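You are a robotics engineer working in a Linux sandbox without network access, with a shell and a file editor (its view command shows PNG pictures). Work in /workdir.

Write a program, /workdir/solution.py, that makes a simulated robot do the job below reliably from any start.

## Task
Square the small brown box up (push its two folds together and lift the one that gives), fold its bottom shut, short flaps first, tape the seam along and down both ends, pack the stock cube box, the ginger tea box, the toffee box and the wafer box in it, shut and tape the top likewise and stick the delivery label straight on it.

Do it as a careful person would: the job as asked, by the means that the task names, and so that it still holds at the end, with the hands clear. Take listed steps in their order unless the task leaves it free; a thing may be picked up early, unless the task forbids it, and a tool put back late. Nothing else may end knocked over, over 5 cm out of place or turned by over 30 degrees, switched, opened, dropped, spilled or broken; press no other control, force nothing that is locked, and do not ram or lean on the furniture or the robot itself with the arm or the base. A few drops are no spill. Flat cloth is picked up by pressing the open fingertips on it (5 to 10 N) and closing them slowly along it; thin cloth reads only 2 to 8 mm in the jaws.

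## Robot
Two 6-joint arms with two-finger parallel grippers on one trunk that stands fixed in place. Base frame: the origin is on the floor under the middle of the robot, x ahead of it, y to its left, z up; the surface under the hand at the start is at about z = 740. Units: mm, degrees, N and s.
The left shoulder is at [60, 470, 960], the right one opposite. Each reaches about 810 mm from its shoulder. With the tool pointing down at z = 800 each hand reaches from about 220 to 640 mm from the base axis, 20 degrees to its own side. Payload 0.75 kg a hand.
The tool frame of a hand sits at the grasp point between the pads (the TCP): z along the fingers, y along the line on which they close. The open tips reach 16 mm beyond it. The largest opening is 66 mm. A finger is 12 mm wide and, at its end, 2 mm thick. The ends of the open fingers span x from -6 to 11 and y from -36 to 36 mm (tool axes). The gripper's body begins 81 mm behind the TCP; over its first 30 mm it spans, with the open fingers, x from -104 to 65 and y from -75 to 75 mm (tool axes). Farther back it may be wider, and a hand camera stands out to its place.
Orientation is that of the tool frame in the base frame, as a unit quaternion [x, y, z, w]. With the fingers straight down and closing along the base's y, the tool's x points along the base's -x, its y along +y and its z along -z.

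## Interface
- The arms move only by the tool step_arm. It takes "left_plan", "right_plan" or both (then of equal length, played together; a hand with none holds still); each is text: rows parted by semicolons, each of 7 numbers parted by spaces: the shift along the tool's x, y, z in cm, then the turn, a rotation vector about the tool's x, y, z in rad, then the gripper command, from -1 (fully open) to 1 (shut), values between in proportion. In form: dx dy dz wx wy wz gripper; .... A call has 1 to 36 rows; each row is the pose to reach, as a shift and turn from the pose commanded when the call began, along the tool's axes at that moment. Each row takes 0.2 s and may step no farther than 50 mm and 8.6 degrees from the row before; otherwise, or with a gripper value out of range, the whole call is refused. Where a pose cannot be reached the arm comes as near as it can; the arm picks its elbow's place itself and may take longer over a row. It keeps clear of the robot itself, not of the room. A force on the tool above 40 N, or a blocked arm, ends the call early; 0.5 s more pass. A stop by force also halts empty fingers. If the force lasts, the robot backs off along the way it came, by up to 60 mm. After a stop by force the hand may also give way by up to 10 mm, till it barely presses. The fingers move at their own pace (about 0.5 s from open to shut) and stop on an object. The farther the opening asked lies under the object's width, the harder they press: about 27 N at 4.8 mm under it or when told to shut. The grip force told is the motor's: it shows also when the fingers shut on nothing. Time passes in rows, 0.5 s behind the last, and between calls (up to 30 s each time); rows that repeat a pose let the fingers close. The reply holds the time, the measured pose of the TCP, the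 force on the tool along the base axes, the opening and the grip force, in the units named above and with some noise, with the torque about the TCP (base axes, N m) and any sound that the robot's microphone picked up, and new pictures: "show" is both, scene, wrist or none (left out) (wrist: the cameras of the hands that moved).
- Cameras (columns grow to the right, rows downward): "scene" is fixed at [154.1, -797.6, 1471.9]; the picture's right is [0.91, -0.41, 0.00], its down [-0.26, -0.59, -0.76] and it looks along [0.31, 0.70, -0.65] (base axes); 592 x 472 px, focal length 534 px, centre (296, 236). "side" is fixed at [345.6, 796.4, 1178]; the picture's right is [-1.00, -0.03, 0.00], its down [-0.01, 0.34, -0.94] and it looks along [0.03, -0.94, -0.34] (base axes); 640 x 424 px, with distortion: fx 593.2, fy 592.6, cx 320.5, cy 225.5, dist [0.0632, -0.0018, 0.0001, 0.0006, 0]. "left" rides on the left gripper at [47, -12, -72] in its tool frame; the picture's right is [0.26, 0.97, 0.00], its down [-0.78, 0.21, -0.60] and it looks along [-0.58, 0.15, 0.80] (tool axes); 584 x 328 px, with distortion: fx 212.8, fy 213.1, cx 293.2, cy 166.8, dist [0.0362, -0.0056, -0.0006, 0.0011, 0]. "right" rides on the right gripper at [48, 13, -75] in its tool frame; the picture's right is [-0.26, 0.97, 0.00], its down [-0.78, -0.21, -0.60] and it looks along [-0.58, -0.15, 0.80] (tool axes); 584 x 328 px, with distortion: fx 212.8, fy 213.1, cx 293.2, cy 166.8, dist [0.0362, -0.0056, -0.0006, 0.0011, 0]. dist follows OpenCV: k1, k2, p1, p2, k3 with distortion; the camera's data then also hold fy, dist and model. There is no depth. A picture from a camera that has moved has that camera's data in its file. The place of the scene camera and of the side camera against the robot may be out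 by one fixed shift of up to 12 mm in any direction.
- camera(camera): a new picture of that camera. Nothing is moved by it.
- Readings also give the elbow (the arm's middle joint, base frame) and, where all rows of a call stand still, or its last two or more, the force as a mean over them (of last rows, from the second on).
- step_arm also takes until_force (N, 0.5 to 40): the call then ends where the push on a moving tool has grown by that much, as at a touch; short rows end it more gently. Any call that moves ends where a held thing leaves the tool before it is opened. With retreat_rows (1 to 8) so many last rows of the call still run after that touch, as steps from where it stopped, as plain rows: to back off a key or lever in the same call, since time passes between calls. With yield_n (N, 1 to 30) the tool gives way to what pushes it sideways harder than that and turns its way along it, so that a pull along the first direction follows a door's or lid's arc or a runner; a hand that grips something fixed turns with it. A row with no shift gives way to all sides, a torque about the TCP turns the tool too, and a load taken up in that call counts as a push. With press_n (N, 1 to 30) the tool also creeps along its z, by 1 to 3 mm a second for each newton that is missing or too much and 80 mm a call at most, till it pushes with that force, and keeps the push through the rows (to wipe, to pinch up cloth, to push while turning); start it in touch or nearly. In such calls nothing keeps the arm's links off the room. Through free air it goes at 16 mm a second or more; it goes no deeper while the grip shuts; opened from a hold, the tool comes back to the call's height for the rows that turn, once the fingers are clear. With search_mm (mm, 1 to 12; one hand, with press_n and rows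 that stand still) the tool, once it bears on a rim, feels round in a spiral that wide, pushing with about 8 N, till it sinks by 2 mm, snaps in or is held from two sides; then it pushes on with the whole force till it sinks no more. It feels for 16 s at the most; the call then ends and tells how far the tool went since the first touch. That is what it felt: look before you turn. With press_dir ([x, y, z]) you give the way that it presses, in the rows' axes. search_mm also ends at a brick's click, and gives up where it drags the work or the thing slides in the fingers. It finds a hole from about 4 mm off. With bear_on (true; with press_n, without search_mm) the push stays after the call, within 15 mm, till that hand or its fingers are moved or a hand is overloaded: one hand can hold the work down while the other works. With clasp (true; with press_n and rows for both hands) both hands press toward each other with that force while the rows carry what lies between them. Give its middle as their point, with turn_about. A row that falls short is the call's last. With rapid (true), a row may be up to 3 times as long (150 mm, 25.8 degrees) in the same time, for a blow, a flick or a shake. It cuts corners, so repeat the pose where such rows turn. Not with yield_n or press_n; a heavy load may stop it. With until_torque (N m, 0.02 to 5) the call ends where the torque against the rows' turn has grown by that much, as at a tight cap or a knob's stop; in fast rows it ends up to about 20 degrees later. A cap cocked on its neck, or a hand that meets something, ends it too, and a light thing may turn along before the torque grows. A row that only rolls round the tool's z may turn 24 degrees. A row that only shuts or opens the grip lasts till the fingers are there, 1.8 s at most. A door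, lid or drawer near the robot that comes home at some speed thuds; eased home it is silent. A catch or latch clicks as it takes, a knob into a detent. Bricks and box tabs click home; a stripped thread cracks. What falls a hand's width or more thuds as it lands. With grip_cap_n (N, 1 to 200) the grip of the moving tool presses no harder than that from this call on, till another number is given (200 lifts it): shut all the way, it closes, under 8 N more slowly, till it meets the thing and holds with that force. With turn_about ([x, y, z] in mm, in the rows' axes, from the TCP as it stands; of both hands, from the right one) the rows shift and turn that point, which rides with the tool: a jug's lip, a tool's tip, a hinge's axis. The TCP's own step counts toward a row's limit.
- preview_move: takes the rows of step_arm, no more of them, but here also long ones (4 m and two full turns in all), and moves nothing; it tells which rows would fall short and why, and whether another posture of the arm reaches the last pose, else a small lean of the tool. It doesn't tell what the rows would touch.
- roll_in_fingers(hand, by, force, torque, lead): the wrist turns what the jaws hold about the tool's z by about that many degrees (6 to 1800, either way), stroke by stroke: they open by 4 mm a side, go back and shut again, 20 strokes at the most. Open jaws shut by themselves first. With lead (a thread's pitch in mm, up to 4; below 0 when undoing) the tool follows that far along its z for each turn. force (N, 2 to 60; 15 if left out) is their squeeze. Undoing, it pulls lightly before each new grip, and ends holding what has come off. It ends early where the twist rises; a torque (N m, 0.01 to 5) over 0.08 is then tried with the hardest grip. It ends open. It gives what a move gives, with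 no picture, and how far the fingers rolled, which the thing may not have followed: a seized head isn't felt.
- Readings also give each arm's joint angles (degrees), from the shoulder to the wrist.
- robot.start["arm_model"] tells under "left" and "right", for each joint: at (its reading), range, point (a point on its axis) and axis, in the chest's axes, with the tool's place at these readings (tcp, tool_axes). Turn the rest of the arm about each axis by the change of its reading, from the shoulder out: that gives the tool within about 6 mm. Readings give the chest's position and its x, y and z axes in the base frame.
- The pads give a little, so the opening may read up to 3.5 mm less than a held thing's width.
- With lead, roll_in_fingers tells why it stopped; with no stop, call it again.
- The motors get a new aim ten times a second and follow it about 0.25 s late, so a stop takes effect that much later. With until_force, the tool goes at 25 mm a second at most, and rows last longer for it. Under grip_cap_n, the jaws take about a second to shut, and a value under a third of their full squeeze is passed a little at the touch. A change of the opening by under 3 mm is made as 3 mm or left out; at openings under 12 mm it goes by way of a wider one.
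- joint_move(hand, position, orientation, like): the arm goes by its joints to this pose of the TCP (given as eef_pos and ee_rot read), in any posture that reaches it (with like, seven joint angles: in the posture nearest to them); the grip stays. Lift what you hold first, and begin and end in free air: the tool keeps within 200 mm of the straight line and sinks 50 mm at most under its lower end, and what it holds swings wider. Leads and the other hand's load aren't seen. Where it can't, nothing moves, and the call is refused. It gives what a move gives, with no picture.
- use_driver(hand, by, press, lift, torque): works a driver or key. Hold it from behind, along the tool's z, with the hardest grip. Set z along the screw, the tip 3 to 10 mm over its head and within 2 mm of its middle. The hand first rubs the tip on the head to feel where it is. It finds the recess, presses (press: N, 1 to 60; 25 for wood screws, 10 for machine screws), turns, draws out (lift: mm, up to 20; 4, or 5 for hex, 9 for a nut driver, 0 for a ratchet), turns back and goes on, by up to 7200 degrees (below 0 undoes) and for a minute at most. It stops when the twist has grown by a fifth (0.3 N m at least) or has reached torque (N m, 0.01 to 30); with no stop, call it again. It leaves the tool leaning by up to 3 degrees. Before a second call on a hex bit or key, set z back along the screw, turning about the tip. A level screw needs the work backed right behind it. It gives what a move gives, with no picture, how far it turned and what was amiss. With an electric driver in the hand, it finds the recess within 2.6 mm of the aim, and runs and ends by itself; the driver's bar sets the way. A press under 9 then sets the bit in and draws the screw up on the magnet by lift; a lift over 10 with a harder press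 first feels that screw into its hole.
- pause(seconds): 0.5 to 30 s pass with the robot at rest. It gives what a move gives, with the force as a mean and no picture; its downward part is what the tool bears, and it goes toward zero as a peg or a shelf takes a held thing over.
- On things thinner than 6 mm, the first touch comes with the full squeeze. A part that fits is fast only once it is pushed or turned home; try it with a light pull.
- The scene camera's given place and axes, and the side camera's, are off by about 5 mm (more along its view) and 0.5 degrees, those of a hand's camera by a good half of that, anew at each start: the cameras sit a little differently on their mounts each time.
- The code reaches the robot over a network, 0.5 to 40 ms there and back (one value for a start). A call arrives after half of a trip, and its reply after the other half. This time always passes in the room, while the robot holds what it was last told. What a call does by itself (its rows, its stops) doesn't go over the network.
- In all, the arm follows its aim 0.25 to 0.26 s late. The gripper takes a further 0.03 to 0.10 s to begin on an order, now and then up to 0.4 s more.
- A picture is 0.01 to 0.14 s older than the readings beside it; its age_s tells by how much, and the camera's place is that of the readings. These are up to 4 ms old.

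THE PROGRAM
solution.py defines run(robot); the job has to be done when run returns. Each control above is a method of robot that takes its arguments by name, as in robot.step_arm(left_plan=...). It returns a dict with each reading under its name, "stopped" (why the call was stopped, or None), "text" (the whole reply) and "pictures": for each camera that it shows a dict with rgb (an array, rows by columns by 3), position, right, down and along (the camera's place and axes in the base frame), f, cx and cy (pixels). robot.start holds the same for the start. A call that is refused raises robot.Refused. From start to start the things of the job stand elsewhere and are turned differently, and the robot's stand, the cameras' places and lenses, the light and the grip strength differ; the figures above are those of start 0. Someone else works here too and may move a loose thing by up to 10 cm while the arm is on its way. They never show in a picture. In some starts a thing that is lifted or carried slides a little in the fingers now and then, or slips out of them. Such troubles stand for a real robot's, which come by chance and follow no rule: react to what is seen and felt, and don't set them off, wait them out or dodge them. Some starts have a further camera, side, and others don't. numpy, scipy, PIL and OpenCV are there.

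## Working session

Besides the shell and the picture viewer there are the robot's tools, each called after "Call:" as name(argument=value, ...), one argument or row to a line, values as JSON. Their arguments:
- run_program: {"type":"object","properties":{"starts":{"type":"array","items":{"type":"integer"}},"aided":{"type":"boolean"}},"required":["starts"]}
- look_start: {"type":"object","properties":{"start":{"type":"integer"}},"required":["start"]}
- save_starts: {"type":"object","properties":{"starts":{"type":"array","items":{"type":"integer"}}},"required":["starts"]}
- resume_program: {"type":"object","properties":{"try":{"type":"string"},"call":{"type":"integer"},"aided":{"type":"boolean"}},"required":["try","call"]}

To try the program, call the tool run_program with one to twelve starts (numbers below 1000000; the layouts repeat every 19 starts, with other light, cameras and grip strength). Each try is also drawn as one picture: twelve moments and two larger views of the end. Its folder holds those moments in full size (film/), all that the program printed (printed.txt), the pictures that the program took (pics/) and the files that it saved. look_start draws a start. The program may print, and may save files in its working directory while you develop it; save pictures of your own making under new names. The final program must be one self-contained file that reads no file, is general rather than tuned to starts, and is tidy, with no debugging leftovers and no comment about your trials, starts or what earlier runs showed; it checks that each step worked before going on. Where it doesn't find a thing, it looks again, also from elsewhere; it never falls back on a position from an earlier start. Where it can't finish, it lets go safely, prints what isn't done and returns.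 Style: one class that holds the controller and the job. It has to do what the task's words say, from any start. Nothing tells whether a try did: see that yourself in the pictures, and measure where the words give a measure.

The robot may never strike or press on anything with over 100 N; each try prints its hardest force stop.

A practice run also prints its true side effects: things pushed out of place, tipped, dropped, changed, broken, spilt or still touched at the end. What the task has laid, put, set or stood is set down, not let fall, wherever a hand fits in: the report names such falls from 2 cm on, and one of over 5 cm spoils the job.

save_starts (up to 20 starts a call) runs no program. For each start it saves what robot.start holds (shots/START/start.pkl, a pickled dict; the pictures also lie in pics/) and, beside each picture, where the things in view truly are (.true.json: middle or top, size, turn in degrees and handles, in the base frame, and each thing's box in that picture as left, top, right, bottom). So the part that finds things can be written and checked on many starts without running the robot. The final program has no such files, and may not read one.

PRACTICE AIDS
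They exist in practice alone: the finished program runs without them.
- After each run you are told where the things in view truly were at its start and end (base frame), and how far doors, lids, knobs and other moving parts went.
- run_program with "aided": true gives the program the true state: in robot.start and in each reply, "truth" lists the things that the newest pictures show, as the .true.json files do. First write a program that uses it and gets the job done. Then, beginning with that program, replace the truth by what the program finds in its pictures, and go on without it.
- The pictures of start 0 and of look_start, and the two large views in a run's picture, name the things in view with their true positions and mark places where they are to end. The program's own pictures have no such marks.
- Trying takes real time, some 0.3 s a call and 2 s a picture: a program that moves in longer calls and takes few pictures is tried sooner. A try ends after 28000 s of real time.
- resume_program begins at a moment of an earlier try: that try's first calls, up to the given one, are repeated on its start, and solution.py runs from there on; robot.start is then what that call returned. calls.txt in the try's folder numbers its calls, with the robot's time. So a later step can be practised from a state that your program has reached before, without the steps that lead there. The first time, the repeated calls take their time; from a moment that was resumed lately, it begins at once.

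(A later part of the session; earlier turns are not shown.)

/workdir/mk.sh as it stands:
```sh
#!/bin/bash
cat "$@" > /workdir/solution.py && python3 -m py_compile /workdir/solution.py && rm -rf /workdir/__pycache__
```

Call:
run_program(
  starts=[14,9,4],
  aided=true,
)

```text
start 14: the program ran to its end; ended at 23 s after 9 calls; force stops 0; side effects: order carton is still touched; picture: runs/022_start14/film.png
truly, at the start (base frame, mm): small brown box middle [390.0, -75.0, 742.0], turned -90.0 degrees; stock cube box middle [315.0, 94.0, 755.0], turned -118.0 degrees; small brown box inside top [345.0, -75.0, 818.0], turned -90.0 degrees; ginger tea box middle [398.0, 232.0, 760.0], turned 8.0 degrees; toffee box middle [455.0, 147.0, 756.0], turned -86.0 degrees; wafer box middle [436.0, 321.0, 759.0], turned 7.0 degrees; delivery label middle [545.0, 180.0, 815.0], turned -90.0 degrees; label feeder middle [571.0, 180.0, 777.0], turned -90.0 degrees; small brown box left bottom flap middle [305.0, -40.0, 748.0], turned to 0.0 degrees (shut 90.0, open 0.0); small brown box front bottom flap middle [301.0, -75.0, 742.0], turned to 0.0 degrees (shut 90.0, open 0.0); small brown box left wall middle [390.0, -40.0, 748.0], turned to 2.0 degrees (shut 90.0, open 0.0); small brown box back bottom flap middle [301.0, -225.0, 751.0], turned to 0.0 degrees (shut 90.0, open 0.0); small brown box back wall middle [390.0, -225.0, 751.0], turned to 178.0 degrees (shut 90.0, open 0.0); small brown box right bottom flap middle [305.0, -260.0, 744.0], turned to -0.0 degrees (shut 90.0, open 0.0); small brown box left top flap middle [475.0, -40.0, 748.0], turned to 0.0 degrees (shut 90.0, open 0.0); small brown box front top flap middle [479.0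, -75.0, 742.0], turned to 0.0 degrees (shut 90.0, open 0.0)
truly, at the end (base frame, mm): small brown box middle [392.0, -83.0, 743.0], turned -90.0 degrees; stock cube box middle [315.0, 94.0, 755.0], turned -118.0 degrees; small brown box inside top [347.0, -84.0, 820.0], turned -90.0 degrees; ginger tea box middle [398.0, 232.0, 760.0], turned 8.0 degrees; toffee box middle [455.0, 147.0, 756.0], turned -86.0 degrees; wafer box middle [436.0, 321.0, 759.0], turned 7.0 degrees; delivery label middle [545.0, 180.0, 815.0], turned -90.0 degrees; small brown box left wall middle [392.0, -48.0, 750.0], turned to 2.0 degrees (shut 90.0, open 0.0); small brown box right wall middle [391.0, -268.0, 743.0], turned to 2.0 degrees (shut 90.0, open 0.0); small brown box back wall middle [391.0, -233.0, 750.0], turned to 178.0 degrees (shut 90.0, open 0.0); small brown box left bottom flap middle [307.0, -47.0, 750.0], turned to 0.0 degrees (shut 90.0, open 0.0); small brown box right bottom flap middle [306.0, -267.0, 743.0], turned to 0.0 degrees (shut 90.0, open 0.0); small brown box left top flap middle [477.0, -48.0, 750.0], turned to 0.0 degrees (shut 90.0, open 0.0); small brown box back bottom flap middle [302.0, -232.0, 750.0], turned to 0.0 degrees (shut 90.0, open 0.0); small brown box right top flap middle [476.0, -268.0, 743.0], turned to 0.0 degrees (shut 90.0, open 0.0); small brown box back top flap middle [480.0, -233.0, 750.0], turned to 0.0 degrees (shut 90.0, open 0.0)
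truly, parts that move: small brown box left bottom flap turns from 90 (shut) to 0 (open) degrees: 0 at the start, 0 to 0 on the way, 0 at the end; small brown box front bottom flap turns from 90 (shut) to 0 (open) degrees: 0 at the start, 0 to 0 on the way, 0 at the end; small brown box left wall turns from 90 (shut) to 0 (open) degrees: 2 at the start, 2 to 2 on the way, 2 at the end; small brown box back bottom flap turns from 90 (shut) to 0 (open) degrees: 0 at the start, 0 to 0 on the way, 0 at the end; small brown box back wall turns from 90 (shut) to 0 (open) degrees: 178 at the start, 178 to 178 on the way, 178 at the end; small brown box right bottom flap turns from 90 (shut) to 0 (open) degrees: -0 at the start, -0 to -0 on the way, 0 at the end; small brown box left top flap turns from 90 (shut) to 0 (open) degrees: 0 at the start, 0 to 0 on the way, 0 at the end; small brown box front top flap turns from 90 (shut) to 0 (open) degrees: 0 at the start, 0 to 0 on the way, 0 at the end
left (0, 30, 1) 24
right (0, 1) 24
4 down t=16 | L [386 52 755] e[-1 -1 2] F[-4 6 6] w0.0 | R [ 386 -313 766] e[-1 -2 0] F[1 1 2] w65.9 | lw 2
5 push t=18 | L [392 39 754] e[5 6 2] F[-3 10 6] w0.0 | R [ 387 -296 765] e[-1 -3 -1] F[-3 -4 4] w65.9 | lw 2
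6 arc 6 t=19 | L [391 38 754] e[4 5 2] F[-2 9 6] w0.0 | R [ 387 -294 773] e[-1 -2 -3] F[ 0 0 -3] w65.9 | lw 2
7 arc 12 t=20 | L [391 37 755] e[3 4 2] F[-2 7 4] w0.0 | R [ 386 -290 788] e[-1 0 -4] F[-1 0 -3] w65.9 | lw 2
8 arc 20 t=22 | L [391 37 755] e[3 4 2] F[-2 7 5] w0.0 | R [ 386 -286 808] e[-1 -2 -4] F[ 0 -1 -3] w65.9 | lw 2
9 arc 30 t=23 | L [391 37 755] e[3 4 2] F[-2 7 6] w0.0 | R [ 386 -277 830] e[-1 -1 -4] F[ 0 -1 -3] w65.9 | lw 2

start 9: the program ran to its end; ended at 39 s after 18 calls; force stops 0; side effects: none; picture: runs/022_start9/film.png
truly, at the start (base frame, mm): small brown box middle [405.0, -105.0, 742.0], turned -84.0 degrees; stock cube box middle [408.0, 68.0, 755.0], turned 171.0 degrees; small brown box inside top [360.0, -110.0, 818.0], turned -84.0 degrees; ginger tea box middle [328.0, 271.0, 760.0], turned 85.0 degrees; toffee box middle [442.0, 170.0, 756.0], turned 96.0 degrees; wafer box middle [589.0, 260.0, 759.0], turned -172.0 degrees; delivery label middle [610.0, 132.0, 815.0], turned -111.0 degrees; small brown box left bottom flap middle [316.0, -79.0, 748.0], turned to 0.0 degrees (shut 90.0, open 0.0); small brown box front bottom flap middle [316.0, -114.0, 742.0], turned to 0.0 degrees (shut 90.0, open 0.0); small brown box left wall middle [401.0, -70.0, 748.0], turned to 2.0 degrees (shut 90.0, open 0.0); small brown box back bottom flap middle [332.0, -263.0, 751.0], turned to 0.0 degrees (shut 90.0, open 0.0); small brown box back wall middle [420.0, -254.0, 751.0], turned to 178.0 degrees (shut 90.0, open 0.0); small brown box left top flap middle [485.0, -61.0, 748.0], turned to 0.0 degrees (shut 90.0, open 0.0); small brown box front top flap middle [493.0, -96.0, 742.0], turned to 0.0 degrees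 (shut 90.0, open 0.0); small brown box right bottom flap middle [339.0, -298.0, 744.0], turned to -0.0 degrees (shut 90.0, open 0.0); small brown box right wall middle [424.0, -289.0, 744.0], turned to 2.0 degrees (shut 90.0, open 0.0)
truly, at the end (base frame, mm): small brown box middle [402.0, -89.0, 742.0], turned -83.0 degrees; stock cube box middle [408.0, 72.0, 755.0], turned 167.0 degrees; small brown box inside top [358.0, -95.0, 818.0], turned -83.0 degrees; ginger tea box middle [328.0, 271.0, 760.0], turned 85.0 degrees; toffee box middle [442.0, 170.0, 756.0], turned 96.0 degrees; wafer box middle [589.0, 260.0, 759.0], turned -172.0 degrees; delivery label middle [610.0, 132.0, 815.0], turned -111.0 degrees; small brown box back wall middle [420.0, -229.0, 796.0], turned to 160.3 degrees (shut 90.0, open 0.0); small brown box back bottom flap middle [332.0, -241.0, 796.0], turned to -0.0 degrees (shut 90.0, open 0.0); small brown box back top flap middle [509.0, -218.0, 796.0], turned to 0.0 degrees (shut 90.0, open 0.0); small brown box right wall middle [426.0, -269.0, 767.0], turned to 19.7 degrees (shut 90.0, open 0.0); small brown box right bottom flap middle [341.0, -280.0, 767.0], turned to 0.0 degrees (shut 90.0, open 0.0); small brown box right top flap middle [510.0, -258.0, 767.0], turned to -0.0 degrees (shut 90.0, open 0.0); small brown box left wall middle [397.0, -49.0, 771.0], turned to 19.7 degrees (shut 90.0, open 0.0); small brown box front bottom flap middle [314.0, -101.0, 742.0], turned to 0.1 degrees (shut 90.0, open 0.0); small brown box front top flap middle [490.0, -78.0, 742.0], turned to 0.2 degrees (shut 90.0, open 0.0)
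truly, parts that move: small brown box left bottom flap turns from 90 (shut) to 0 (open) degrees: 0 at the start, 0 to 0.1 on the way, 0.1 at the end; small brown box front bottom flap turns from 90 (shut) to 0 (open) degrees: 0 at the start, 0 to 0.1 on the way, 0.1 at the end; small brown box left wall turns from 90 (shut) to 0 (open) degrees: 2 at the start, 2 to 72.3 on the way, 19.7 at the end; small brown box back bottom flap turns from 90 (shut) to 0 (open) degrees: 0 at the start, 0 to 0 on the way, -0 at the end; small brown box back wall turns from 90 (shut) to 0 (open) degrees: 178 at the start, 107.7 to 178 on the way, 160.3 at the end; small brown box left top flap turns from 90 (shut) to 0 (open) degrees: 0 at the start, 0 to 0.1 on the way, 0.1 at the end; small brown box front top flap turns from 90 (shut) to 0 (open) degrees: 0 at the start, 0 to 0.2 on the way, 0.2 at the end; small brown box right bottom flap turns from 90 (shut) to 0 (open) degrees: -0 at the start, -0 to -0 on the way, 0 at the end
left (-30, 30, 1) 8
right (0, -1) 24
4 down t=12 | L [358 17 754] e[-2 -2 1] F[-3 2 5] w0.0 | R [ 433 -342 764] e[ 0 -2 -1] F[1 0 1] w66.0 | lw 2
5 push t=14 | L [363 6 753] e[1 7 0] F[-10 21 14] w0.0 | R [ 432 -333 763] e[ 2 -11 -1] F[ -2 -11 2] w66.0 | lw 2
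6 arc 6 t=15 | L [363 6 752] e[ 2 7 -1] F[-10 18 14] w0.0 | R [ 432 -333 773] e[ 2 -12 -4] F[ 3 -8 -3] w66.0 | lw 2
7 arc 12 t=17 | L [363 6 752] e[ 2 7 -1] F[-8 19 12] w0.0 | R [ 432 -332 788] e[ 2 -13 -5] F[ 2 -10 -3] w66.0 | lw 2
8 arc 20 t=18 | L [363 6 752] e[ 2 7 -1] F[-8 20 14] w0.0 | R [ 432 -329 808] e[ 2 -16 -4] F[ 2 -11 -2] w66.0 | lw 11
9 arc 30 t=20 | L [363 6 752] e[ 2 7 -1] F[-9 18 12] w0.0 | R [ 431 -316 832] e[ 3 -11 -3] F[ 2 -7 0] w66.0 | lw 28
10 arc 45 t=21 | L [363 6 752] e[ 2 7 -1] F[-7 17 12] w0.0 | R [ 429 -293 865] e[ 3 -12 -1] F[ 0 -8 2] w66.0 | lw 44
11 arc 60 t=23 | L [364 5 753] e[2 6 0] F[-8 17 13] w0.0 | R [ 427 -260 891] e[ 5 -9 2] F[ 0 -6 4] w66.0 | lw 61
14 left off t=28 | L [343 177 901] e[ 0 -1 -3] F[ 2 -3 -2] w0.0 | R [ 421 -227 897] e[ 1 -1 0] F[-1 -1 1] w66.0 | lw 20
MARK half call 14 t=28
16 over t=33 | R [406 -85 868] e[ 1 -1 -1] F[-4 -4 0] w66.0 | lw 20
MARK over call 16 t=33
18 free t=39 | R [ 420 -233 944] e[-1 0 -5] F[ 0 0 -2] w66.0 | lw 20
MARK free call 18 t=39

start 4: the program ran to its end; ended at 38 s after 18 calls; force stops 0; side effects: none; picture: runs/022_start4/film.png
truly, at the start (base frame, mm): small brown box middle [401.0, -155.0, 742.0], turned -88.0 degrees; stock cube box middle [257.0, 144.0, 755.0], turned -22.0 degrees; small brown box inside top [356.0, -157.0, 818.0], turned -88.0 degrees; ginger tea box middle [259.0, 260.0, 760.0], turned 14.0 degrees; toffee box middle [431.0, 62.0, 756.0], turned 32.0 degrees; wafer box middle [412.0, 204.0, 759.0], turned -18.0 degrees; delivery label middle [546.0, 127.0, 815.0], turned -71.0 degrees; small brown box left wall middle [399.0, -120.0, 748.0], turned to 2.0 degrees (shut 90.0, open 0.0); small brown box left bottom flap middle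 [315.0, -124.0, 748.0], turned to 0.0 degrees (shut 90.0, open 0.0); small brown box front bottom flap middle [312.0, -159.0, 742.0], turned to 0.0 degrees (shut 90.0, open 0.0); small brown box left top flap middle [484.0, -117.0, 748.0], turned to 0.0 degrees (shut 90.0, open 0.0); small brown box front top flap middle [490.0, -152.0, 742.0], turned to 0.0 degrees (shut 90.0, open 0.0); small brown box back wall middle [407.0, -305.0, 751.0], turned to 178.0 degrees (shut 90.0, open 0.0); small brown box back bottom flap middle [318.0, -309.0, 751.0], turned to 0.0 degrees (shut 90.0, open 0.0); small brown box back top flap middle [496.0, -302.0, 751.0], turned to 0.0 degrees (shut 90.0, open 0.0); label feeder middle [570.0, 135.0, 777.0], turned -71.0 degrees
truly, at the end (base frame, mm): small brown box middle [404.0, -144.0, 742.0], turned -88.0 degrees; stock cube box middle [257.0, 144.0, 755.0], turned -22.0 degrees; small brown box inside top [360.0, -146.0, 819.0], turned -88.0 degrees; ginger tea box middle [259.0, 260.0, 760.0], turned 14.0 degrees; toffee box middle [431.0, 62.0, 756.0], turned 32.0 degrees; wafer box middle [412.0, 204.0, 759.0], turned -18.0 degrees; delivery label middle [546.0, 127.0, 815.0], turned -71.0 degrees; small brown box back wall middle [409.0, -285.0, 798.0], turned to 159.8 degrees (shut 90.0, open 0.0); small brown box back bottom flap middle [320.0, -288.0, 798.0], turned to 0.0 degrees (shut 90.0, open 0.0); small brown box back top flap middle [497.0, -282.0, 798.0], turned to 0.0 degrees (shut 90.0, open 0.0); small brown box right top flap middle [495.0, -323.0, 768.0], turned to 0.0 degrees (shut 90.0, open 0.0); label feeder middle [570.0, 135.0, 777.0], turned -71.0 degrees; small brown box front bottom flap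 middle [315.0, -147.0, 742.0], turned to -0.0 degrees (shut 90.0, open 0.0); small brown box left wall middle [403.0, -104.0, 771.0], turned to 20.2 degrees (shut 90.0, open 0.0); small brown box left bottom flap middle [318.0, -107.0, 771.0], turned to 0.1 degrees (shut 90.0, open 0.0); red tape gun middle [417.0, -492.0, 769.0], turned 0.0 degrees
truly, parts that move: small brown box left wall turns from 90 (shut) to 0 (open) degrees: 2 at the start, 2 to 71.3 on the way, 20.2 at the end; small brown box left bottom flap turns from 90 (shut) to 0 (open) degrees: 0 at the start, 0 to 0.1 on the way, 0.1 at the end; small brown box front bottom flap turns from 90 (shut) to 0 (open) degrees: 0 at the start, 0 to 0 on the way, -0 at the end; small brown box left top flap turns from 90 (shut) to 0 (open) degrees: 0 at the start, 0 to 0.1 on the way, 0.1 at the end; small brown box front top flap turns from 90 (shut) to 0 (open) degrees: 0 at the start, 0 to 0.5 on the way, 0.5 at the end; small brown box back wall turns from 90 (shut) to 0 (open) degrees: 178 at the start, 108.7 to 178 on the way, 159.8 at the end; small brown box back bottom flap turns from 90 (shut) to 0 (open) degrees: 0 at the start, 0 to 0 on the way, 0 at the end; small brown box back top flap turns from 90 (shut) to 0 (open) degrees: 0 at the start, 0 to 0 on the way, 0 at the end
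left (-30, 30, 1) 23
right (-35, -1) 16
4 down t=11 | L [363 -27 753] e[-1 1 0] F[-3 6 6] w0.0 | R [ 377 -394 763] e[ 0 -1 0] F[1 1 2] w65.9 | lw 2
5 push t=13 | L [368 -40 753] e[3 9 0] F[-9 24 14] w0.0 | R [ 377 -382 762] e[ 1 -7 -1] F[ -4 -16 11] w65.9 | lw 2
6 arc 6 t=15 | L [369 -41 753] e[4 7 1] F[-7 17 10] w0.0 | R [ 375 -384 775] e[-1 -9 -4] F[ 0 -12 -4] w65.9 | lw 2
7 arc 12 t=16 | L [369 -41 753] e[4 7 1] F[-6 16 11] w0.0 | R [ 377 -383 791] e[ 1 -11 -3] F[ 0 -11 -2] w65.9 | lw 2
8 arc 20 t=18 | L [369 -41 753] e[4 7 1] F[-6 17 10] w0.0 | R [ 376 -381 810] e[ 0 -15 -4] F[ 0 -15 -3] w65.9 | lw 2
9 arc 30 t=19 | L [369 -41 753] e[4 7 1] F[-4 14 10] w0.0 | R [ 376 -368 833] e[ 0 -10 -4] F[-1 -8 -3] w65.9 | lw 27
10 arc 45 t=21 | L [368 -41 752] e[4 8 0] F[-4 15 10] w0.0 | R [ 376 -343 867] e[ 2 -9 0] F[ -1 -10 2] w65.9 | lw 44
11 arc 60 t=22 | L [368 -41 752] e[4 8 0] F[-5 14 10] w0.0 | R [ 376 -312 893] e[ 2 -9 3] F[-1 -8 7] w65.9 | lw 61
14 left off t=27 | L [359 132 900] e[ 1 0 -4] F[ 3 -3 -2] w0.0 | R [ 373 -280 898] e[ 0 -1 0] F[-2 -1 2] w65.9 | lw 20
MARK half call 14 t=27
16 over t=32 | R [ 367 -137 869] e[-1 -1 -1] F[-3 -4 1] w65.9 | lw 20
MARK over call 16 t=32
18 free t=38 | R [ 371 -285 946] e[-2 0 -4] F[-1 1 -3] w65.9 | lw 20
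MARK free call 18 t=38
```

```bash
cd /workdir && ls && cat mk2.sh && cat src/a_geom.py
```

```text
dev
exp
mk.sh
mk2.sh
pics
runs
shots
solution.py
src
start0
tools
view
#!/bin/bash
cd /workdir; ./mk.sh src/[a-y]_*.py dev/dev.py "$@"
"""Squares a flat carton, tapes its bottom, packs four small boxes, tapes its top and labels it.

Lengths are in mm, angles in degrees (joint angles in radians), poses are 4 x 4 matrices.
"""
import itertools
import math

import cv2
import numpy as np
from scipy.ndimage import map_coordinates
from scipy.optimize import least_squares
from scipy.spatial.transform import Rotation

EX, EY, UP = np.eye(3)
TABLE = 740.0


# ------------------------------------------------------------------ geometry

def unit(v):
    return np.asarray(v, float) / np.linalg.norm(v, axis=-1, keepdims=True)


def sin(deg):
    return np.sin(np.radians(deg))


def cos(deg):
    return np.cos(np.radians(deg))


def heading(v):
    return math.degrees(math.atan2(v[1], v[0]))


def wrap(deg, period=360):
    return (deg + period / 2) % period - period / 2


def rot(axis, deg):
    return cv2.Rodrigues(unit(axis) * math.radians(deg))[0]


def rotvec(R):
    return Rotation.from_matrix(R).as_rotvec()


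def pose(p=(0, 0, 0), R=np.eye(3)):
    T = np.eye(4)
    T[:3, :3], T[:3, 3] = R, p
    return T


def inv(T):
    return pose(-T[:3, :3].T @ T[:3, 3], T[:3, :3].T)


def apply(T, points):
    return np.asarray(points, float) @ T[:3, :3].T + T[:3, 3]


def axes(z, x=None, y=None):
    """The rotation with this z axis whose x (or y) axis lies nearest to the one given."""
    z = unit(z)
    y = unit(np.cross(z, np.cross(y, z) if x is None else x))
    return np.column_stack([np.cross(y, z), y, z])


def shifted(T, d):
    return pose(T[:3, 3] + d, T[:3, :3])


def back(T, mm):
    return shifted(T, -mm * T[:3, 2])


def about(point, axis, deg):
    return pose(point, rot(axis, deg)) @ pose(-np.asarray(point, float))


def between(A, B, share):
    turn = cv2.Rodrigues(share * rotvec(A[:3, :3].T @ B[:3, :3]))[0]
    return pose(A[:3, 3] + share * (B[:3, 3] - A[:3, 3]), A[:3, :3] @ turn)


def apart(A, B):
    """Distance and angle between two poses."""
    c = (np.sum(A[:3, :3] * B[:3, :3]) - 1) / 2
    return np.linalg.norm(A[:3, 3] - B[:3, 3]), math.degrees(math.acos(max(-1, min(1, c))))


def lean(toward, deg):
    """Straight down, then leant so as to point toward a level direction."""
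    return unit(toward) * sin(deg) - UP * cos(deg)


def tip(point, R):
    """The tool pose that has its fingertips at this point."""
    return back(pose(point, R), 16)


def block(T, low, high):
    """A solid block, as its middle pose and half sizes."""
    return T @ pose(np.add(low, high) / 2), np.abs(np.subtract(high, low)) / 2


def block_distance(points, solid):
    d = np.abs(apply(inv(solid[0]), points)) - solid[1]
    return np.linalg.norm(np.maximum(d, 0), axis=-1) + np.minimum(d.max(-1), 0)


# ------------------------------------------------------------------ the arms

SIDE = {'left': 1, 'right': -1}
OTHER = {'left': 'right', 'right': 'left'}
JOINT_LOW = np.radians([-172, -100, 6, -172, -102, -172])
JOINT_HIGH = np.radians([172, 67, 172, 172, 122, 172])
JOINT_AXIS = (2, 1, 1, 0, 1, 0)
JOINT_SIGN = {h: np.array([-s, 1, 1, -s, 1, -s]) for h, s in SIDE.items()}
SHOULDER = {h: np.array([60, 470 * s, 960.0]) for h, s in SIDE.items()}
LINKS = np.array([[0, 0, 0], [59.55, 0, 300], [200, 0, 0], [100, 0, 0], [199.74, 0, 0], [0, 0, 0]])
FLANGE = np.array([[0, 0, 1.0], [0, 1, 0], [-1, 0, 0]])
DOWN = axes(-UP, y=EY)
OPEN = 66.0
MOUNT = {'left': pose([46.8, -13.8, -75.4], axes([-.577, .154, .802], x=[.259, .966, 0])),
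         'right': pose([49.6, 12.9, -75.4], axes([-.577, -.154, .802], x=[-.259, .966, 0]))}


def chain(hand, q):
    """For joint angles (..., 6): a point on and the direction of each axis, and the tool's rotation."""
    q = np.asarray(q) * JOINT_SIGN[hand] - [0, 0, math.pi / 2, 0, 0, 0]
    R = np.broadcast_to(np.eye(3), q.shape[:-1] + (3, 3)).copy()
    p = np.broadcast_to(SHOULDER[hand], q.shape[:-1] + (3,))
    points, directions = [], []
    for j, axis in enumerate(JOINT_AXIS):
        points.append(p)
        directions.append(R[..., axis] * JOINT_SIGN[hand][j])
        a, b, c, s = (axis + 1) % 3, (axis + 2) % 3, np.cos(q[..., j, None]), np.sin(q[..., j, None])
        R[..., a], R[..., b] = c * R[..., a] + s * R[..., b], c * R[..., b] - s * R[..., a]
        p = p + R @ LINKS[j]
    return np.stack(points, -2), np.stack(directions, -2), R @ FLANGE


def forward(hand, q):
    points, _, R = chain(hand, q)
    return pose(points[5], R)


def inverse(hand, T):
    """Both elbow-up postures that put the tool at T, joint ends disregarded."""
    R = T[:3, :3] @ FLANGE.T
    wrist = T[:3, 3] - LINKS[4, 0] * R[:, 0] - SHOULDER[hand]
    upper, fore, span = np.linalg.norm(LINKS[1]), 300.0, np.linalg.norm(wrist)
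    if not 20 < span < upper + fore - 1e-6:
        return []
    crank = math.atan2(LINKS[1, 0], LINKS[1, 2])
    q0 = math.atan2(wrist[1], wrist[0])
    q1 = math.acos(wrist[2] / span) - crank - math.acos((upper ** 2 + span ** 2 - fore ** 2) / (2 * upper * span))
    q2 = math.pi + crank - math.acos((upper ** 2 + fore ** 2 - span ** 2) / (2 * upper * fore))
    M = (rot(UP, math.degrees(q0)) @ rot(EY, math.degrees(q1 + q2) - 90)).T @ R
    return [JOINT_SIGN[hand] * [q0, q1, q2, math.atan2(s * M[1, 0], -s * M[2, 0]),
                                s * math.acos(max(-1, min(1, M[0, 0]))), math.atan2(s * M[0, 1], s * M[0, 2])]
            for s in (1, -1)]


def lag(hand, q, way, load):
    """How far the soft joints rest from their aim: sag under weight, and friction against their last way."""
    points, directions, R = chain(hand, q)
    torque = np.zeros(6)
    for joints, at, weight in ((2, points[2], 10), (3, points[4], 5), (6, points[5] + R @ [-17, 0, -100], 8.4),
                               (6, points[5] + R @ load[:3], load[3])):
        torque[:joints] -= weight * np.sum(directions * np.cross(at - points, UP), 1)[:joints] / 1000
    sag = torque * [0, .137, .09, .45, .35, 0] + [0, .18, 0, 0, 0, 0]
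    rub = np.array([.15, .52 + .055 * torque[1], .38, .13, .17, .13])
    return np.radians(sag - way * rub)


def hand_balls(hand, opening):
    """Balls (x, y, z, radius in the tool frame) that cover the fingers, the gripper and its cameras."""
    finger = [(0, 2, 12, 4), (0, 4, 0, 8), (-7, 7, -15, 9), (7, 7, -15, 9), (-13, 11, -33, 12), (13, 11, -33, 12),
              (-12, 14, -55, 15), (12, 14, -55, 15), (0, 16, -72, 20)]
    balls = [(x, s * (opening / 2 + y), z, r) for x, y, z, r in finger for s in (1, -1)]
    balls += [(x, y, -92, 19) for x in (-12, 12) for y in (-58, -30, 0, 30, 58)]
    balls += [(53, -13 * SIDE[hand], -72, 14), (50, -13 * SIDE[hand], -90, 14), (-85, 0, -120, 30),
              (-45, 0, -115, 22), (0, 0, -125, 33), (0, 0, -160, 30), (0, 0, -200, 35)]
    return np.array(balls, float)
```

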